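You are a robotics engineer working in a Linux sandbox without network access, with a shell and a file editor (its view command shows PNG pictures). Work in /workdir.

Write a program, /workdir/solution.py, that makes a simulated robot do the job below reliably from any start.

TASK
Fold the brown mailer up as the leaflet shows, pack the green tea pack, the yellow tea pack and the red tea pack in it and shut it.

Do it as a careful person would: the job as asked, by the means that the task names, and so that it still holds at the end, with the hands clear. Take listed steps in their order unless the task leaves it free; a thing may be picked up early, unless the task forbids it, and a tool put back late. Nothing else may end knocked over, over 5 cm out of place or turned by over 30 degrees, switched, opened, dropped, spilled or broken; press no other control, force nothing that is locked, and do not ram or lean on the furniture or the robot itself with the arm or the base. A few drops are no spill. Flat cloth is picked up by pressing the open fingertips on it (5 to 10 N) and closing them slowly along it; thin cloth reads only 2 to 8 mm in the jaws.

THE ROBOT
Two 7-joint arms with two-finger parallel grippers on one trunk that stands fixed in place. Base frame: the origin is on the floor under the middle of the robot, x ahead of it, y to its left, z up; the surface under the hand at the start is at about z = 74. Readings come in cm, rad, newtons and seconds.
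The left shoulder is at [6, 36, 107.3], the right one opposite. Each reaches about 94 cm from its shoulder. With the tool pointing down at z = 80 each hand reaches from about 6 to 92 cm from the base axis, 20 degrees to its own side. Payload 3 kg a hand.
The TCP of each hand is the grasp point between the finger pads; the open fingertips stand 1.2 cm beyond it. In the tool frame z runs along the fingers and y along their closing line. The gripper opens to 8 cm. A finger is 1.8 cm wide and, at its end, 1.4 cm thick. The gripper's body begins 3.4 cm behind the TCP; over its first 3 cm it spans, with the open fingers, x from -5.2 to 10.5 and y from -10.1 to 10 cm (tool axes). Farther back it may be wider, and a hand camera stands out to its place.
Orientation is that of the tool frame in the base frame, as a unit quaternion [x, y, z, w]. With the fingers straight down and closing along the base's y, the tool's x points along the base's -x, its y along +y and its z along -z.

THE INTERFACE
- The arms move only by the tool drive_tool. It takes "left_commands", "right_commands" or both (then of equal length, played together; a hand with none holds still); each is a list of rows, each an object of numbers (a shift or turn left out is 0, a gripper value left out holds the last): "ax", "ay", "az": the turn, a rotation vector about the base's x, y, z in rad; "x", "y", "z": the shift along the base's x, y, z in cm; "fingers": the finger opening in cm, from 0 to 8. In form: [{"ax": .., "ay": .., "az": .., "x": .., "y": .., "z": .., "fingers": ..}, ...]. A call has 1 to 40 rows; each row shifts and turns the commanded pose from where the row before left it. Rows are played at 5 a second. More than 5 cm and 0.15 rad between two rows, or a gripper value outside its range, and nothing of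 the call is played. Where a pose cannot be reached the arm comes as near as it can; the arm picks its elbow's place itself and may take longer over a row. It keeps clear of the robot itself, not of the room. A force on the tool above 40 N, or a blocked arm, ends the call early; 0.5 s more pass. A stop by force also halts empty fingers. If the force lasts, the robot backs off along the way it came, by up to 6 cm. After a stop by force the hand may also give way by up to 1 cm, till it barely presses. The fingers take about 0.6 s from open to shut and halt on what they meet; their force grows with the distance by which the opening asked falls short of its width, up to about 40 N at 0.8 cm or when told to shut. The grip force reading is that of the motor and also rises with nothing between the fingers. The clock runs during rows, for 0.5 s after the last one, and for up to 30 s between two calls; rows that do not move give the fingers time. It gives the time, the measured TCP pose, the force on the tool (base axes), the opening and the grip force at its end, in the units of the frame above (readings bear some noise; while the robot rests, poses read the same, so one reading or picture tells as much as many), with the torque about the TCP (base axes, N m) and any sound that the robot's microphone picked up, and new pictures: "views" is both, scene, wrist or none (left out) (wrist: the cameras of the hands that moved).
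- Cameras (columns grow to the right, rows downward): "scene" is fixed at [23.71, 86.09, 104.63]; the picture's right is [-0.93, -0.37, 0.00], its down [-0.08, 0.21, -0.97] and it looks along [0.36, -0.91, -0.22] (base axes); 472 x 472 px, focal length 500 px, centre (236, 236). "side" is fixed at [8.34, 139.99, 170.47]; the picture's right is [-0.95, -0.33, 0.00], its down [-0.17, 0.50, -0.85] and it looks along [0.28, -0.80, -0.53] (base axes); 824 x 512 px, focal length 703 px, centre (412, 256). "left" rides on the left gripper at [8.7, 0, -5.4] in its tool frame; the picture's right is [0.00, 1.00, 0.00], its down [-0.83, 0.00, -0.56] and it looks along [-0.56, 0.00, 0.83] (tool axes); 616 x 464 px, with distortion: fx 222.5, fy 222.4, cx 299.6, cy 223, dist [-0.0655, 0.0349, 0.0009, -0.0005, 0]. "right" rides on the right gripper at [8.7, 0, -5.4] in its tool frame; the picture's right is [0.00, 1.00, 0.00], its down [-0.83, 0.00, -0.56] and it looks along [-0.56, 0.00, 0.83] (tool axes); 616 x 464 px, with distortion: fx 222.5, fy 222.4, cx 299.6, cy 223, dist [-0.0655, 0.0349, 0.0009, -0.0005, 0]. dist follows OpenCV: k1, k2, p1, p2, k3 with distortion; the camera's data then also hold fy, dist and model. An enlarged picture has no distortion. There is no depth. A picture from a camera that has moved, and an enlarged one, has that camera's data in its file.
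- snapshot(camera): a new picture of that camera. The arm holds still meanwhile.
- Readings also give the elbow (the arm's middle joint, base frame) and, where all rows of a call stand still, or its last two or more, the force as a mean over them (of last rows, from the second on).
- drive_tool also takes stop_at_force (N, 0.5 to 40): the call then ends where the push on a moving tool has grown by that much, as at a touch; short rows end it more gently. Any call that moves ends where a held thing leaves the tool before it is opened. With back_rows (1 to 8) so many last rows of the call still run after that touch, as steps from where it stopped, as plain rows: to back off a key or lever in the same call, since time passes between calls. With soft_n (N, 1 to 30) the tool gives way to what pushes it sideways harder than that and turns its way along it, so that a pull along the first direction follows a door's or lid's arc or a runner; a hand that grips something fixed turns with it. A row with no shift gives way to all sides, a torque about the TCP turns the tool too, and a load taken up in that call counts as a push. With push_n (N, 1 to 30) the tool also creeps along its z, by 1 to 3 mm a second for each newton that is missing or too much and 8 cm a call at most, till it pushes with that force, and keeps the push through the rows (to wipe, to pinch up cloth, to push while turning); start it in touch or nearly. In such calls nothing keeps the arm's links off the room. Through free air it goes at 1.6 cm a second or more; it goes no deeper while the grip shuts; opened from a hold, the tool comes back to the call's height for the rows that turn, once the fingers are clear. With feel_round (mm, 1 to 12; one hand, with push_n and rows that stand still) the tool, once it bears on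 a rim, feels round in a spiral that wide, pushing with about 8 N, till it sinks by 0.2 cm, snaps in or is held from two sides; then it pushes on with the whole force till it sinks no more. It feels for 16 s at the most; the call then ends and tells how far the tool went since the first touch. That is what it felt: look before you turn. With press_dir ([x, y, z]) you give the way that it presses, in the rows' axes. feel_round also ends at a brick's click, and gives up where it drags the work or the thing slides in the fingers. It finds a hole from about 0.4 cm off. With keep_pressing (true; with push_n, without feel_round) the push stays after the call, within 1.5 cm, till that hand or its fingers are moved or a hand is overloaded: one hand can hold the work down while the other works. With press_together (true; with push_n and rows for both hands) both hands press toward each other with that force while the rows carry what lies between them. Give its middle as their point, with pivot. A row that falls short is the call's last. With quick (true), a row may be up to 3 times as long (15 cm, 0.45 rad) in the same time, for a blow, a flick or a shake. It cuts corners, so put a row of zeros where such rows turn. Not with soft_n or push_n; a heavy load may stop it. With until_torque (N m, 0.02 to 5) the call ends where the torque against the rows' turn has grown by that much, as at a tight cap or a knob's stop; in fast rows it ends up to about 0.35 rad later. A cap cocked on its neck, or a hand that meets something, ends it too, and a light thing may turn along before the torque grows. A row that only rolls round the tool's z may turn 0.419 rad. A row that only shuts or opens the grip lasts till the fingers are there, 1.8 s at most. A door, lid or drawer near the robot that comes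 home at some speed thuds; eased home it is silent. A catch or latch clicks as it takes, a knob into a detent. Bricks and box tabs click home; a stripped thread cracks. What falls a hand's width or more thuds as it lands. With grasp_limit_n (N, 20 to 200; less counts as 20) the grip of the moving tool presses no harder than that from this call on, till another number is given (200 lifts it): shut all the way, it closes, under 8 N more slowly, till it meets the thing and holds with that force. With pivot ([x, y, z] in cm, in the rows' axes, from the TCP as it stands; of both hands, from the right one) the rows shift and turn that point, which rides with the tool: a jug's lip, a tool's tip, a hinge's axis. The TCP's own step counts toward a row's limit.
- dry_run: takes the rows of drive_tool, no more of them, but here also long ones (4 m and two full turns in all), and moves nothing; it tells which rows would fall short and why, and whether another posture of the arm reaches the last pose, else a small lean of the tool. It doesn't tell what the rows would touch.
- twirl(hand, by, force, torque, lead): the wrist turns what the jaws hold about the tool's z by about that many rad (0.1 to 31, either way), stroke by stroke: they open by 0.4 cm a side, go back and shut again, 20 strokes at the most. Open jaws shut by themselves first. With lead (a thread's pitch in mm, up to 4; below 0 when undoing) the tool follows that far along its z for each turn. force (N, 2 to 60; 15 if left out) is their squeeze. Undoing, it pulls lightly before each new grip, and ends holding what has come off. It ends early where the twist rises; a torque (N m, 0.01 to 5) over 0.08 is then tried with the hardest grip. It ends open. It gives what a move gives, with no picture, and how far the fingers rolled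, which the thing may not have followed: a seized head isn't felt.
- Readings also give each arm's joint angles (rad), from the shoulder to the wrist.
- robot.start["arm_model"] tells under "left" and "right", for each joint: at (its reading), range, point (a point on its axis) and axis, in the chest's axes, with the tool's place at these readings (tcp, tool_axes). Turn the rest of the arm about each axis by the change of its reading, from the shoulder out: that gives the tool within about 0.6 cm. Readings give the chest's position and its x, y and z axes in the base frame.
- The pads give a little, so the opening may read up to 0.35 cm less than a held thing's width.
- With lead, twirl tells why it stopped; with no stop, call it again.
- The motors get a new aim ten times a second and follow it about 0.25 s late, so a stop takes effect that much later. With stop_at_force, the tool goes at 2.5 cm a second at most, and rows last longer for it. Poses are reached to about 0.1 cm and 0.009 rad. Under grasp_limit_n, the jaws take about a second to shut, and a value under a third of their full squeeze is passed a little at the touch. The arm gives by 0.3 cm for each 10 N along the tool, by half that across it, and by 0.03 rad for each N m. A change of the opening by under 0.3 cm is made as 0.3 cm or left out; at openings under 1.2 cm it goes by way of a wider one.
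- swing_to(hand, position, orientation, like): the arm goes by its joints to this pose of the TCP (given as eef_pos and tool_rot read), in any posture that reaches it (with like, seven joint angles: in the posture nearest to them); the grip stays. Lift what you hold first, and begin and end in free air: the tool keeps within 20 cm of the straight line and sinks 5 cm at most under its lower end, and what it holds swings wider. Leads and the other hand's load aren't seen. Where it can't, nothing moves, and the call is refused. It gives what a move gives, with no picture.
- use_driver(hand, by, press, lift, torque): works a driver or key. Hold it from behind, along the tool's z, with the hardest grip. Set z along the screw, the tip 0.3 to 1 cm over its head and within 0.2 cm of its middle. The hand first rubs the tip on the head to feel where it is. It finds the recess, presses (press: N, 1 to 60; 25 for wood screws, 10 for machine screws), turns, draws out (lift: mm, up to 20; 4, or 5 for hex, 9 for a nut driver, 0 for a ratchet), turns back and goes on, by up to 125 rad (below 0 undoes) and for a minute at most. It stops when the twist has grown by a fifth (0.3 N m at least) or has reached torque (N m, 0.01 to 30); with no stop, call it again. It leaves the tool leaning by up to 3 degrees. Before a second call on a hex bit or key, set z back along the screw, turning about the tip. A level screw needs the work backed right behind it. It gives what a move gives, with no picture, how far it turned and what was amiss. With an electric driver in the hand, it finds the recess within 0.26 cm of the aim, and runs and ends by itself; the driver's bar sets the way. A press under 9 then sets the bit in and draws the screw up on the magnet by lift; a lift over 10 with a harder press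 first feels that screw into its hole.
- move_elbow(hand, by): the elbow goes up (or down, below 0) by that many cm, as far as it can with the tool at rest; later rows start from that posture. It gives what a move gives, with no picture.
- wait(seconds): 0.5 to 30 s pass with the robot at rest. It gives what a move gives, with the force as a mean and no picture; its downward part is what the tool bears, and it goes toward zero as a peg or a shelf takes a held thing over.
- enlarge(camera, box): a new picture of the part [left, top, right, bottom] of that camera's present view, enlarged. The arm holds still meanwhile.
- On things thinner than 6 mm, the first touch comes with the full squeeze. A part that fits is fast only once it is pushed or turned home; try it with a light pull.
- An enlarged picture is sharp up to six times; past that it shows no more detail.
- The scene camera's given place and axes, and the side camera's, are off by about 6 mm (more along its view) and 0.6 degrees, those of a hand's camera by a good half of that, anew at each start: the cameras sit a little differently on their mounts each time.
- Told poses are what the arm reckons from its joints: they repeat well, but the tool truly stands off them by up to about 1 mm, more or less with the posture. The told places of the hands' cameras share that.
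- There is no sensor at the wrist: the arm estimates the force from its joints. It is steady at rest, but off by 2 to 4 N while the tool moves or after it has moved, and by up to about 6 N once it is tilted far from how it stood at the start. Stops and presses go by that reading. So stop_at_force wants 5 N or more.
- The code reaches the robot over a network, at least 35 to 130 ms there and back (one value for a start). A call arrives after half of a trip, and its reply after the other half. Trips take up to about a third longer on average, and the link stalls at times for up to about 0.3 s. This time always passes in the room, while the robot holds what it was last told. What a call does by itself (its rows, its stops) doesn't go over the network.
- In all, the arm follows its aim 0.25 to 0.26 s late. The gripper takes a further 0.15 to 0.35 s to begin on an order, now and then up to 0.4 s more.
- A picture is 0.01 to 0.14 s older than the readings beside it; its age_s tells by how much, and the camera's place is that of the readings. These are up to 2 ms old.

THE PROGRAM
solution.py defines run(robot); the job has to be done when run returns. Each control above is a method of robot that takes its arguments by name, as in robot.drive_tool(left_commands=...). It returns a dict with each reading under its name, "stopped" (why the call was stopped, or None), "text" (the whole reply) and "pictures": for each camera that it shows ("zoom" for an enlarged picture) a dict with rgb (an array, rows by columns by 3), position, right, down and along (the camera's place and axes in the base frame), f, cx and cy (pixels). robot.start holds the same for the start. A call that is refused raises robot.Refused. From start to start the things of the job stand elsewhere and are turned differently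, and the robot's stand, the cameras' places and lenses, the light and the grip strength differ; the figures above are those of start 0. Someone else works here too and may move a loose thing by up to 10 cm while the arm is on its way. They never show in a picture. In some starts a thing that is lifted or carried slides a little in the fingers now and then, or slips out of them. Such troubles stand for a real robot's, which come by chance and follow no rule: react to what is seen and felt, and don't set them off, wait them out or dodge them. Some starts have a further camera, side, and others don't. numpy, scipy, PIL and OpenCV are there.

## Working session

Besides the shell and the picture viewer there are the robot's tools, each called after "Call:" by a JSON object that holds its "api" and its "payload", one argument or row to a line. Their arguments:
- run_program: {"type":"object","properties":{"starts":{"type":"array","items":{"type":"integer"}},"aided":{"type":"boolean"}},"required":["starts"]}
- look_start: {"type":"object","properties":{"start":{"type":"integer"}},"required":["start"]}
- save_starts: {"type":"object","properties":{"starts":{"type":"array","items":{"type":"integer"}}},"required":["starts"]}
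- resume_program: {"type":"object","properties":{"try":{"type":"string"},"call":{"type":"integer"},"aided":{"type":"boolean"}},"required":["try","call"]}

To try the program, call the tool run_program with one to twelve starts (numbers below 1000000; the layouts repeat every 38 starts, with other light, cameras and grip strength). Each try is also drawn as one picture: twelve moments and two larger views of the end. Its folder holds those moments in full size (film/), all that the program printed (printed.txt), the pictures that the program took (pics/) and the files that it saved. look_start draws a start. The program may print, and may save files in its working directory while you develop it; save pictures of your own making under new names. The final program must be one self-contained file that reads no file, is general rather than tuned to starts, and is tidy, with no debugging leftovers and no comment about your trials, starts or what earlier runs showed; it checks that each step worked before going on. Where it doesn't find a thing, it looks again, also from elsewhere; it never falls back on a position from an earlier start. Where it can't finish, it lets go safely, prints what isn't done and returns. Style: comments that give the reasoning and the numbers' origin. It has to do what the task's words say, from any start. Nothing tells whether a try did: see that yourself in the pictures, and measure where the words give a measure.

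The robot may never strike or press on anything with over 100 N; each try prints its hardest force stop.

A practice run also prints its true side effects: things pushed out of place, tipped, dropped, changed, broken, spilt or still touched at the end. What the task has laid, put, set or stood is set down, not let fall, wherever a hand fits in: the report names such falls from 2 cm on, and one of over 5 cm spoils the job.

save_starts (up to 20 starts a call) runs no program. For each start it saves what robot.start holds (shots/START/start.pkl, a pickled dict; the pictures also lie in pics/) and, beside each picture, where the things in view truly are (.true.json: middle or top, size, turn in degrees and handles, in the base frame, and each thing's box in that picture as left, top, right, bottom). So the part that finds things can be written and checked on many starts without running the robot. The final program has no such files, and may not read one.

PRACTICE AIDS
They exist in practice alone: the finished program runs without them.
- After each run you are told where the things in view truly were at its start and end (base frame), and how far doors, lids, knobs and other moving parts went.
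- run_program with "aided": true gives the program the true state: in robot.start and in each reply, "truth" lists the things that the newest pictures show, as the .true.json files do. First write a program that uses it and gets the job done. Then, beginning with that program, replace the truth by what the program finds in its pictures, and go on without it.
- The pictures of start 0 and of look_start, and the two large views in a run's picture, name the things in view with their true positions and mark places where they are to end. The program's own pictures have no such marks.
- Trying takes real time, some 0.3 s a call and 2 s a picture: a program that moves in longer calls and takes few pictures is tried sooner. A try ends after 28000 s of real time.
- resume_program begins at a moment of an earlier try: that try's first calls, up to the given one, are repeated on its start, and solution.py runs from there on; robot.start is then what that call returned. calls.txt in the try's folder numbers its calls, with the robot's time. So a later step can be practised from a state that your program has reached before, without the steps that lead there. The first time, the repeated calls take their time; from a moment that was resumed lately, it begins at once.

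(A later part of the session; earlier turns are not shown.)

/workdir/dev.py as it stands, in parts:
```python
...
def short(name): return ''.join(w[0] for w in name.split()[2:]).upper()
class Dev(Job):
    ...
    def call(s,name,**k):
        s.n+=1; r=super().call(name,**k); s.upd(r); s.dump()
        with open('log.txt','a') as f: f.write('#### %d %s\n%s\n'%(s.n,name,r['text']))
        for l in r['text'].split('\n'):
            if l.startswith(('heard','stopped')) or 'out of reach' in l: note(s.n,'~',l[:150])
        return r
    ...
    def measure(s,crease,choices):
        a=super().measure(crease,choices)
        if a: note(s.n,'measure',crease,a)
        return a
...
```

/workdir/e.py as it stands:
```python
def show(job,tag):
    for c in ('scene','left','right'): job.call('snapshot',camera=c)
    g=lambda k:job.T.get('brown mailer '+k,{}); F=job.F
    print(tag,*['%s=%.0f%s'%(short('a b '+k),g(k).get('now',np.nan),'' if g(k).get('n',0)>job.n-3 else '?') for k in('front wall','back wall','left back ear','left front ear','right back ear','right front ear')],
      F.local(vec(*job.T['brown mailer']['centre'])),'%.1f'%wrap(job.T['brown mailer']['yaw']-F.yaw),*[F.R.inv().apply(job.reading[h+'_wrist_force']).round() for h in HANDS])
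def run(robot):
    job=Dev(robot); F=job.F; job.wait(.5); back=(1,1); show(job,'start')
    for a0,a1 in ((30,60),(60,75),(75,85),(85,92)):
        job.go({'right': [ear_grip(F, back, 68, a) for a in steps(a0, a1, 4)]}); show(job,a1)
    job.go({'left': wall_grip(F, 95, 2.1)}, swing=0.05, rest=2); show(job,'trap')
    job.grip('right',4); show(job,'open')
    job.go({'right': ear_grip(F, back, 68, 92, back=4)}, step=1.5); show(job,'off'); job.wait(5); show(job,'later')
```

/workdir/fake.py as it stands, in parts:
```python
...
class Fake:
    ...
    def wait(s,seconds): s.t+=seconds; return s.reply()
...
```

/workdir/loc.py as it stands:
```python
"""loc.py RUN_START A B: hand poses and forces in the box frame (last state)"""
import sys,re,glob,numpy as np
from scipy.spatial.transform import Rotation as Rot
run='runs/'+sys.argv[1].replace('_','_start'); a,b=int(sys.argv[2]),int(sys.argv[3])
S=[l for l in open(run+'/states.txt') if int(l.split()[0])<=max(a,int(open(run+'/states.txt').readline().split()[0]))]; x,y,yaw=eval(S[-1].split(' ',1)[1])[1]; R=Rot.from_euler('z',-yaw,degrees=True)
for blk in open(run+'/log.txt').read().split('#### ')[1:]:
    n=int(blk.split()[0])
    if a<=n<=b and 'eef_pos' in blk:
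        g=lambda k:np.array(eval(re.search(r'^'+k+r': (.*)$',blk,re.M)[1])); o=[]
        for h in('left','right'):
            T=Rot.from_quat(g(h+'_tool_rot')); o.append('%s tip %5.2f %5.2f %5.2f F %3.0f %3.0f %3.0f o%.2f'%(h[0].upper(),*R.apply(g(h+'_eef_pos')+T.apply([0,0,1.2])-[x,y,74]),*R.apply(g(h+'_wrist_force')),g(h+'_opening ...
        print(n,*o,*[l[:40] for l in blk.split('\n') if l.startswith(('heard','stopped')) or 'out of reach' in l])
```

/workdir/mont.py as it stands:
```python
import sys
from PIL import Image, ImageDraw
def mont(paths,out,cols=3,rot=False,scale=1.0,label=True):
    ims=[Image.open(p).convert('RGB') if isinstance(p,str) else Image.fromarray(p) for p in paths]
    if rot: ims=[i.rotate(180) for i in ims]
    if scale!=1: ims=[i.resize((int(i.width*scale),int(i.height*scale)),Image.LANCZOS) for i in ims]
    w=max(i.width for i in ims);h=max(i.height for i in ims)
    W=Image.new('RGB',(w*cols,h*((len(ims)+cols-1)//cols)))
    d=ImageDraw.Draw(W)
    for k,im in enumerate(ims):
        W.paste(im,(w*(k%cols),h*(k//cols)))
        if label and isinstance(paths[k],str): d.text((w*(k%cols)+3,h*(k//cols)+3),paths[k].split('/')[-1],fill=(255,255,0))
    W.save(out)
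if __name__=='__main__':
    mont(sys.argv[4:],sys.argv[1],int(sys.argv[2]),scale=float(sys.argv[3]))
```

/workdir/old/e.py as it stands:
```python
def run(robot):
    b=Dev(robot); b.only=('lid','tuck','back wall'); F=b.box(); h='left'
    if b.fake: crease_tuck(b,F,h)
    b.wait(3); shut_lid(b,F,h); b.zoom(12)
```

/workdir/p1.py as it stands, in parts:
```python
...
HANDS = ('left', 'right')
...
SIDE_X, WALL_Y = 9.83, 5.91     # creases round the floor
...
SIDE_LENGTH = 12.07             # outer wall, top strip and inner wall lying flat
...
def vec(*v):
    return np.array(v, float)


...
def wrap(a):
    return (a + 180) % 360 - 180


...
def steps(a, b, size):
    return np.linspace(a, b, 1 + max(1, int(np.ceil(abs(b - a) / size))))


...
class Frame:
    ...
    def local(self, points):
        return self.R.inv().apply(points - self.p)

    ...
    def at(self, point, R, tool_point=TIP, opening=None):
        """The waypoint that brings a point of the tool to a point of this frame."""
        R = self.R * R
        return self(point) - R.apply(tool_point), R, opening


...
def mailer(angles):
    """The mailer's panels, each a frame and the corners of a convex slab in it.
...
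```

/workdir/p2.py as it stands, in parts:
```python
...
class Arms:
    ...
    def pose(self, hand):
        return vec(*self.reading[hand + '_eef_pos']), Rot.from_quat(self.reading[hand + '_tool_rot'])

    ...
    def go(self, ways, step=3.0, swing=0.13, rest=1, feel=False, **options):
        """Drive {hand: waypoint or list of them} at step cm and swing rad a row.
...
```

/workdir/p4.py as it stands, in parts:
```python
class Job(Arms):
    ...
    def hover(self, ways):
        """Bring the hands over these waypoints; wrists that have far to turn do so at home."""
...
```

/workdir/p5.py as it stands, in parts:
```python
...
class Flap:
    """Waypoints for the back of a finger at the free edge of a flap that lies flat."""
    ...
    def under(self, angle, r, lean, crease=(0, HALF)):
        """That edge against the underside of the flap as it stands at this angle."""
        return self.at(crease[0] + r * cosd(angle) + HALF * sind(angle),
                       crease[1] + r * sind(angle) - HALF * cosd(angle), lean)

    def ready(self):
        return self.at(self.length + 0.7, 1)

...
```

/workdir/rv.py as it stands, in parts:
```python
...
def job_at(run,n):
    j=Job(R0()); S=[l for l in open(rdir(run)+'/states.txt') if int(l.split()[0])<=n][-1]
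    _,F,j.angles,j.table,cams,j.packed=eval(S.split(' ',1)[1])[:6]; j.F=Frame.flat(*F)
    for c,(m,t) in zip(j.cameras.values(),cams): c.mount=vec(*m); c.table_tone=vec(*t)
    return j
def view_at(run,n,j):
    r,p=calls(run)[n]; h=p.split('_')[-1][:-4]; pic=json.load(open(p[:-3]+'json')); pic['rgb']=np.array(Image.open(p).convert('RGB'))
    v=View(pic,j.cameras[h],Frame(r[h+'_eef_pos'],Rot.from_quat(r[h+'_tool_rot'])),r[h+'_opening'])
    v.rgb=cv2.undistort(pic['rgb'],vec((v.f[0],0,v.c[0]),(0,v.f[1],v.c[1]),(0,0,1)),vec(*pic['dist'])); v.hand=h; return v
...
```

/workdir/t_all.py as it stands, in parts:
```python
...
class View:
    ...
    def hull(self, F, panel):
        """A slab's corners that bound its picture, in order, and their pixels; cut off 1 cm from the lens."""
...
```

```bash
cd /workdir; cat > e_show.py <<'E'
def show(job,tag,keys=('back wall','left back ear','right back ear','right front ear','right outer wall','right wall top','right inner wall')):
    for c in ('scene','left','right'): job.call('snapshot',camera=c)
    g=lambda k:job.T.get('brown mailer '+k,{}); F=job.F; L=Frame(job.pose('left')[0],job.pose('left')[1]); e=g('left back ear')
    print(tag,*['%s=%.0f'%(short('a b '+k),g(k)['now']) for k in keys if g(k).get('n',0)>job.n-3],'| ear in hand',L.local(vec(*e['centre'])).round(1) if e.get('n',0)>job.n-3 else '',
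      'box',F.local(vec(*job.T['brown mailer']['centre'])).round(1),'%.0f'%wrap(job.T['brown mailer']['yaw']-F.yaw),*[F.R.inv().apply(job.reading[h+'_wrist_force']).round() for h in HANDS])
E
cat e_show.py > e.py; cat >> e.py <<'E'
def run(robot):
    job=Dev(robot); F=job.F; job.wait(.5); side=1; hand='right'
    flap = s = Flap(F, (side * SIDE_X, -0.5), side, SIDE_LENGTH, opening=6)
    job.hover({hand: flap.ready()}); job.go({hand: flap.ready()}); show(job,'ready')
    job.go({hand: s.at(s.length + 0.7, -0.1)}, step=0.12, rest=2)
    s.crease[2] += job.pose(hand)[0][2] - s.at(0, 0)[0][2] - 0.03; print(s.crease)
    job.go({hand: [s.at(s.length + 0.7, 0.1), s.at(s.length + 0.6, 0)]})
    job.go({hand: s.at(s.length - 0.25, 0)}, step=0.12); show(job,'push')
    for z0,z1 in((0,1.2),(1.2,2.4),(2.4,4)):
        job.go({hand: [s.at(np.sqrt(s.length ** 2 - z * z) - 0.25 - 0.08 * min(z, 3), z) for z in steps(z0, z1, 0.4)[1:]]}); show(job,'z%.1f'%z1)
    for a0,a1 in((20,24),(24,28),(28,36),(36,45),(45,60),(60,88)):
        job.go({hand: [flap.under(a, np.interp(a, (20, 45), (11.5, 10.7)), np.interp(a, (20, 40, 70, 90), (-2, 22, 22, 12))) for a in steps(a0, a1, 4)]}, step=1); show(job,'a%d'%a1)
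E
./mk res 074_start7 260 e.py
```

```text
(no output)
```

Call:
{"api": "resume_program", "payload": {
  "try": "074_start7",
  "call": 260,
  "aided": true
}}

```text
start 7: the program ran to its end; ended at 464 s after 49 calls; force stops 0; side effects: parcel front is still touched; parcel right inner is still touched; parcel left back ear is still touched; picture: runs/075_start7/film.png
truly, at the start (base frame, cm): brown mailer middle [56.6, 20.5, 74.1], turned -152.0 degrees; green tea pack middle [63.1, 47.7, 75.5], turned 19.0 degrees; brown mailer inside top [56.8, 20.2, 74.3], turned -152.0 degrees; yellow tea pack middle [50.9, -13.9, 75.5], turned -92.0 degrees; red tea pack middle [69.1, -12.7, 75.5], turned 8.0 degrees; brown mailer front wall middle [52.5, 28.3, 74.1], turned to 0.0 degrees (shut 90.0, open 0.0); brown mailer tuck flap middle [68.9, -2.1, 74.1], turned to -0.0 degrees (shut 90.0, open 0.0); brown mailer left front ear middle [63.2, 33.9, 74.1], turned to -0.0 degrees (shut 90.0, open 0.0); brown mailer right front ear middle [41.9, 22.4, 74.1], turned to -0.0 degrees (shut 90.0, open 0.0); brown mailer right lid wing middle [55.5, -0.1, 74.1], turned to 0.0 degrees (shut 90.0, open 0.0); leaflet middle [90.7, 1.8, 87.3], turned -97.0 degrees; brown mailer lid middle [65.0, 5.2, 74.1], turned to -0.0 degrees (shut 90.0, open 0.0); brown mailer left outer wall middle [67.9, 26.6, 74.1], turned to -0.0 degrees (shut 90.0, open 0.0); brown mailer left wall top middle [70.7, 28.2, 74.1], turned to 0.0 degrees (shut 90.0, open 0.0); brown mailer right outer wall middle [45.4, 14.5, 74.1], turned to -0.0 degrees (shut 90.0, open 0.0); brown mailer left inner wall middle [73.5, 29.7, 74.1], turned to 0.0 degrees (shut 90.0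, open 0.0)
truly, at the end (base frame, cm): brown mailer middle [50.8, 0.2, 74.2], turned -106.0 degrees; green tea pack middle [63.1, 47.7, 75.5], turned 19.0 degrees; brown mailer inside top [51.2, 0.1, 74.4], turned -106.0 degrees; yellow tea pack middle [50.9, -33.1, 75.5], turned -92.0 degrees; red tea pack middle [78.9, -22.0, 75.5], turned 8.0 degrees; brown mailer left front ear middle [50.4, 10.2, 76.9], turned to 89.9 degrees (shut 90.0, open 0.0); brown mailer right inner wall middle [47.8, -10.7, 82.6], turned to 10.8 degrees (shut 90.0, open 0.0); brown mailer right wall top middle [47.4, -11.8, 79.7], turned to 40.6 degrees (shut 90.0, open 0.0); brown mailer left outer wall middle [54.4, 12.5, 74.2], turned to 0.2 degrees (shut 90.0, open 0.0); brown mailer front wall middle [45.3, 1.8, 77.2], turned to 92.3 degrees (shut 90.0, open 0.0); brown mailer right lid wing middle [54.1, -12.0, 85.8], turned to 0.2 degrees (shut 90.0, open 0.0); brown mailer right outer wall middle [47.8, -10.6, 76.8], turned to 61.9 degrees (shut 90.0, open 0.0); brown mailer left back ear middle [56.7, 8.3, 77.1], turned to 91.3 degrees (shut 90.0, open 0.0); brown mailer right front ear middle [45.2, -8.1, 76.9], turned to 89.3 degrees (shut 90.0, open 0.0); brown mailer left wall top middle [55.3, 15.6, 74.2], turned to -0.0 degrees (shut 90.0, open 0.0); brown mailer right back ear middle [51.5, -9.9, 77.1], turned to 89.2 degrees (shut 90.0, open 0.0)
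truly, parts that move: brown mailer front wall turns from 90 (shut) to 0 (open) degrees: 0 at the start, 0 to 92.3 on the way, 92.3 at the end; brown mailer tuck flap turns from 90 (shut) to 0 (open) degrees: -0 at the start, -0 to -0 on the way, -0 at the end; brown mailer left front ear turns from 90 (shut) to 0 (open) degrees: -0 at the start, -0 to 89.9 on the way, 89.9 at the end; brown mailer right front ear turns from 90 (shut) to 0 (open) degrees: -0 at the start, -0 to 89.4 on the way, 89.3 at the end; brown mailer right lid wing turns from 90 (shut) to 0 (open) degrees: 0 at the start, 0 to 0.2 on the way, 0.2 at the end; brown mailer lid turns from 90 (shut) to 0 (open) degrees: -0 at the start, -0.1 to -0 on the way, -0.1 at the end; brown mailer left outer wall turns from 90 (shut) to 0 (open) degrees: -0 at the start, -0 to 0.2 on the way, 0.2 at the end; brown mailer left wall top turns from 90 (shut) to 0 (open) degrees: 0 at the start, 0 to 0 on the way, -0 at the end
ready BW=88 LBE=90 RFE=89 ROW=0 RWT=0 RIW=0 | ear in hand [ 1.4  9.2 -0.8] box [0.  0.1 0.2] 0 [ 1. -3.  7.] [ 2. -0.  2.]
[ 9.83 -0.5  -0.  ]
push BW=88 LBE=90 RFE=89 ROW=0 RWT=0 RIW=0 | ear in hand [ 1.5  9.2 -0.8] box [-0.1  0.2  0.2] 0 [-0. -2.  7.] [7. 0. 2.]
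z1.2 BW=88 LBE=91 RBE=89 RFE=89 ROW=3 RWT=2 RIW=2 | ear in hand [ 1.6  9.2 -0.9] box [-0.2  0.1  0.2] 0 [-2. -3.  6.] [6. 0. 2.]
z2.4 BW=88 LBE=91 RBE=89 RFE=89 ROW=6 RWT=6 RIW=5 | ear in hand [ 1.5  9.2 -0.9] box [-0.2  0.1  0.2] 0 [-3. -3.  7.] [7. 3. 1.]
z4.0 BW=88 LBE=91 RBE=89 RFE=89 ROW=10 RWT=10 RIW=10 | ear in hand [ 1.5  9.2 -0.9] box [-0.2  0.1  0.2] 0 [-2. -3.  8.] [6. 1. 2.]
a24 BW=88 LBE=91 RBE=89 RFE=89 ROW=11 RWT=14 RIW=13 | ear in hand [ 1.5  9.2 -0.9] box [-0.2  0.1  0.2] 0 [-2. -3.  6.] [6. 1. 4.]
a28 BW=88 LBE=91 RBE=89 RFE=89 ROW=11 RWT=19 RIW=15 | ear in hand [ 1.5  9.2 -0.9] box [-0.2  0.1  0.2] 0 [-3. -4.  6.] [5. 2. 3.]
a36 BW=88 LBE=91 RBE=89 RFE=89 ROW=14 RWT=29 RIW=15 | ear in hand [ 1.6  9.2 -0.9] box [-0.2  0.1  0.2] 0 [-4. -3.  7.] [5. 0. 1.]
a45 LBE=91 RBE=89 RFE=89 ROW=19 RWT=37 RIW=14 | ear in hand [ 1.5  9.2 -0.9] box [-0.2  0.1  0.2] 0 [-2. -3.  7.] [5. 0. 1.]
a60 LBE=91 RBE=89 RFE=89 ROW=34 RWT=38 RIW=12 | ear in hand [ 1.5  9.2 -0.9] box [-0.1  0.2  0.2] 0 [-2. -3.  7.] [6. 1. 3.]
a88 LBE=91 RBE=89 RFE=89 ROW=62 RWT=41 RIW=11 | ear in hand [ 1.4  9.1 -0.8] box [-0.1  0.2  0.2] 0 [ 0. -1.  5.] [5. 0. 3.]
```

```bash
cd /workdir; python - <<'E'
from rv import *
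ims=[]
for run,n,A in (('072_7',237,(0,0,0)),('072_7',244,(66,34,10)),('072_19',235,(62,40,11)),('072_7',293,(62,40,11)),('072_4',240,(62,40,11))):
    j=job_at(run,n); v=view_at(run,n,j); j.views=[v]; j.angles.update({('outer',1):A[0],('top',1):A[1],('inner',1):A[2]})
    a=j.measure(('wall',1),range(40,100,3)); print(run,n,a); im=v.rgb.copy()
    for panel in mailer(j.angles):
        px=v.hull(j.F,panel)[1]
        if len(px): cv2.polylines(im,[np.rint(px).astype('i4')],True,(0,255,255))
    ims.append(im[60:420,160:])
mont(ims[:3],'m1.png',3,scale=1)
E
```

```text
072_7 237 76
072_7 244 43
072_19 235 76
072_7 293 43
072_4 240 76
```

View /workdir/m1.png

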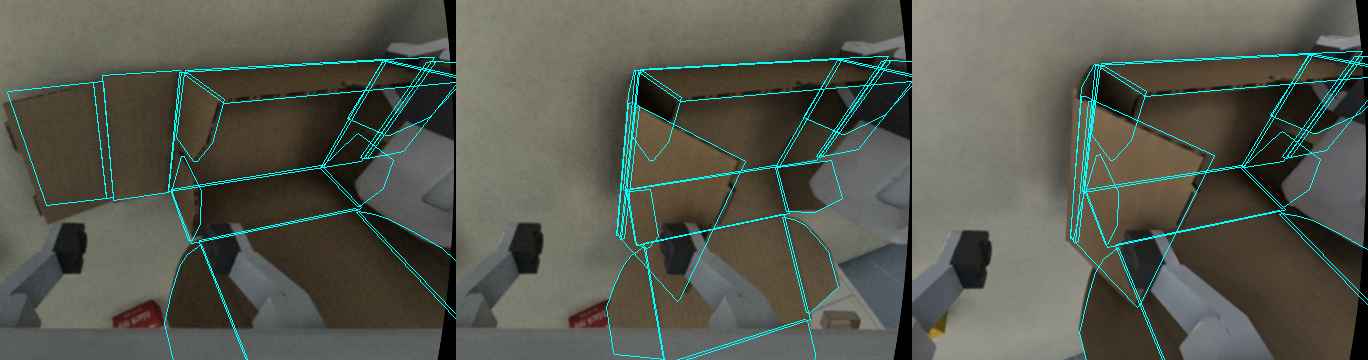

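```bash
cd /workdir; python loc.py 072_19 110 121; echo; python loc.py 072_19 175 187;echo; python loc.py 072_4 115 126; echo;  python loc.py 072_7 112 122; echo; python loc.py 072_7 52 63
```

```text
111 L tip -11.64 -0.06  0.86 F  -0  -0   2 o7.97 R tip 17.07 -8.50  1.01 F   1   0  -1 o0.00
114 L tip -11.62 -0.03  0.31 F  -3  -3   9 o7.97 R tip 17.08 -8.52  1.03 F   1   0  -1 o0.00
115 L tip -11.62 -0.03  0.31 F  -3  -2   9 o7.97 R tip 17.04 -8.52  0.09 F   2   0   4 o0.00
116 L tip -11.62 -0.03  0.31 F  -3  -3  10 o7.97 R tip 16.92 -8.51  0.08 F   2   2   1 o0.00
117 L tip -11.64 -0.01  0.32 F  -3  -2   9 o7.97 R tip 16.31 -8.44  0.09 F   8  -0   4 o0.00
118 L tip -11.72  0.05  0.32 F  -3  -1  10 o7.97 R tip 15.40 -8.47  2.52 F   4  -1   0 o0.00
119 L tip -11.69  0.02  0.32 F  -3  -1  10 o7.98 R tip  6.87 -8.50  1.65 F   1  -1  -2 o0.00
120 L tip -11.69  0.02  0.32 F  -3  -1  10 o7.98 R tip  6.87 -8.49  1.66 F   1  -0  -2 o0.00
121 L tip -11.69  0.02  0.32 F  -3  -1  10 o7.98 R tip 13.31 -8.47  7.77 F   0   1  -1 o0.00

177 L tip -11.60 -0.01  0.87 F   1  -1   1 o8.00 R tip 17.08 -8.28  0.95 F   0  -1  -3 o0.00
180 L tip -11.56  0.07  0.32 F   0  -4  10 o8.00 R tip 17.10 -8.29  0.96 F   0  -1  -3 o0.00
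181 L tip -11.56  0.08  0.32 F   0  -4   9 o8.00 R tip 17.07 -8.29  0.07 F   2   0   4 o0.00
182 L tip -11.56  0.08  0.32 F   0  -4  10 o8.00 R tip 16.98 -8.27  0.07 F   2   1   1 o0.00
183 L tip -11.56  0.08  0.32 F  -0  -3   9 o8.00 R tip 16.24 -8.29  0.07 F   6   1   3 o0.00
184 L tip -11.58  0.11  0.32 F  -0  -3  10 o8.00 R tip 15.30 -8.29  2.47 F   3   1  -3 o0.00
185 L tip -11.56  0.12  0.33 F  -0  -2   9 o8.00 R tip  6.90 -8.28  1.61 F   1   2  -1 o0.00
186 L tip -11.56  0.12  0.33 F  -0  -2   9 o8.00 R tip  6.90 -8.28  1.62 F   0   1  -0 o0.00
187 L tip -11.56  0.12  0.34 F   0   0   9 o8.00 R tip 13.34 -8.34  7.65 F   1   1  -2 o0.00

116 L tip -11.56 -0.04  0.88 F  -1  -0   2 o7.97 R tip 16.94 -8.44  0.96 F   0  -1   1 o0.00
119 L tip -11.60  0.02  0.34 F  -1  -3  11 o7.97 R tip 16.95 -8.47  0.98 F   0  -0   1 o0.00
120 L tip -11.60  0.03  0.34 F  -1  -3  11 o7.97 R tip 16.96 -8.44  0.05 F   1   0   6 o0.00
121 L tip -11.60  0.03  0.34 F  -1  -3  11 o7.97 R tip 16.81 -8.44  0.06 F   2   1   3 o0.00
122 L tip -11.62  0.06  0.33 F  -2  -1  10 o7.94 R tip 16.29 -8.47  0.06 F  11  -0   8 o0.00
123 L tip -11.69  0.19  0.34 F  -3   1  10 o7.94 R tip 15.42 -8.49  2.40 F   9  -1   1 o0.00
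124 L tip -11.65  0.15  0.34 F  -2   1  11 o7.97 R tip  6.82 -8.41  1.53 F   2  -0   1 o0.00
125 L tip -11.65  0.15  0.34 F  -2   1  11 o7.97 R tip  6.82 -8.42  1.54 F   2  -0   0 o0.00
126 L tip -11.64  0.14  0.35 F  -3   1  11 o7.97 R tip 13.24 -8.40  7.69 F   1   1  -1 o0.00

113 L tip -11.53  0.03  0.83 F  -1  -1  -1 o7.97 R tip 16.97 -8.37  0.97 F   2   1   2 o0.00
116 L tip -11.52  0.02  0.34 F  -3  -4   9 o7.97 R tip 16.98 -8.39  0.99 F   2   1   2 o0.00
117 L tip -11.52  0.03  0.34 F  -3  -4   9 o7.97 R tip 16.97 -8.44  0.05 F   2   0   4 o0.00
118 L tip -11.52  0.03  0.34 F  -3  -4   9 o7.97 R tip 16.92 -8.38  0.06 F   3  -0   4 o0.00
119 L tip -11.53  0.06  0.34 F  -3  -3   9 o7.96 R tip 16.30 -8.35  0.08 F  12  -2   8 o0.00
120 L tip -11.61  0.13  0.32 F  -5  -1   8 o7.98 R tip 15.51 -8.46  2.45 F   7  -3   1 o0.00
121 L tip -11.55  0.11  0.32 F  -2  -1   9 o7.93 R tip  6.91 -8.36  1.63 F   4   2   2 o0.00
122 L tip -11.55  0.11  0.32 F  -2  -1   9 o7.93 R tip  6.93 -8.35  1.63 F   4   2   2 o0.00

54 L tip -11.67 -0.00  0.85 F   1  -1  -1 o8.00 R tip 16.99  8.24  0.98 F   1   1   3 o0.00
57 L tip -11.67 -0.03  0.32 F   2  -3   7 o8.00 R tip 17.01  8.24  1.00 F   1   1   3 o0.00
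58 L tip -11.67 -0.03  0.32 F   2  -3   7 o8.00 R tip 16.99  8.31  0.07 F   2   2   5 o0.00
59 L tip -11.66 -0.02  0.32 F   2  -3   7 o8.00 R tip 16.94  8.26  0.05 F   4   2   4 o0.00
60 L tip -11.77 -0.00  0.34 F  -1  -2   6 o8.00 R tip 16.31  8.25  0.07 F   9   1   7 o0.00
61 L tip -11.80 -0.03  0.34 F  -2  -3   4 o7.99 R tip 15.34  8.37  2.48 F   5   4   2 o0.00
62 L tip -11.77 -0.03  0.34 F  -1  -3   5 o7.99 R tip  6.86  8.26  1.67 F   1   2   2 o0.00
63 L tip -11.77 -0.03  0.34 F  -1  -3   5 o7.99 R tip  6.86  8.26  1.68 F   1   2   2 o0.00
```

```bash
cd /workdir && ls && wc -l p?.py && cat mk
```

```text
avg.npy
core.py
cs.py
ctl.py
dev.py
e.py
e_show.py
e_tab.py
f2.py
f3.py
fake.py
fl.py
kin.py
lg.py
lib0.py
links.py
loc.py
log.txt
m1.png
m2.png
mk
model.py
mont.py
nv.py
old
p1.py
p2.py
p3.py
p4.py
p5.py
p6.py
pics
pm.py
runs
rv.py
scan.py
see.py
shots
solution.py
stages.py
stages_063.py
start0
summ.py
t.py
t2.py
t_all.py
vis.py
  187 p1.py
  174 p2.py
  196 p3.py
  159 p4.py
  296 p5.py
  371 p6.py
    6 pm.py
 1389 total
#!/bin/bash
# mk            final program ; mk dev [e.py]   with instrumentation ; mk res RUN CALL [e.py]  resume build
cd /workdir; cat p1.py p2.py p3.py p4.py p5.py p6.py > solution.py
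if [ "$1" = dev ]; then echo "STATE=None" >> solution.py; cat dev.py $2 >> solution.py; fi
if [ "$1" = res ]; then cat model.py >> solution.py; python - $2 $3 >> solution.py <<'P'
import sys,glob
L=[l for l in open(glob.glob('runs/%s*'%sys.argv[1])[0]+'/states.txt') if int(l.split()[0])<=int(sys.argv[2])]
print('STATE=%s; N0=%s'%(L[-1].split(' ',1)[1].strip(),sys.argv[2]))
P
cat dev.py $4 >> solution.py; fi
```

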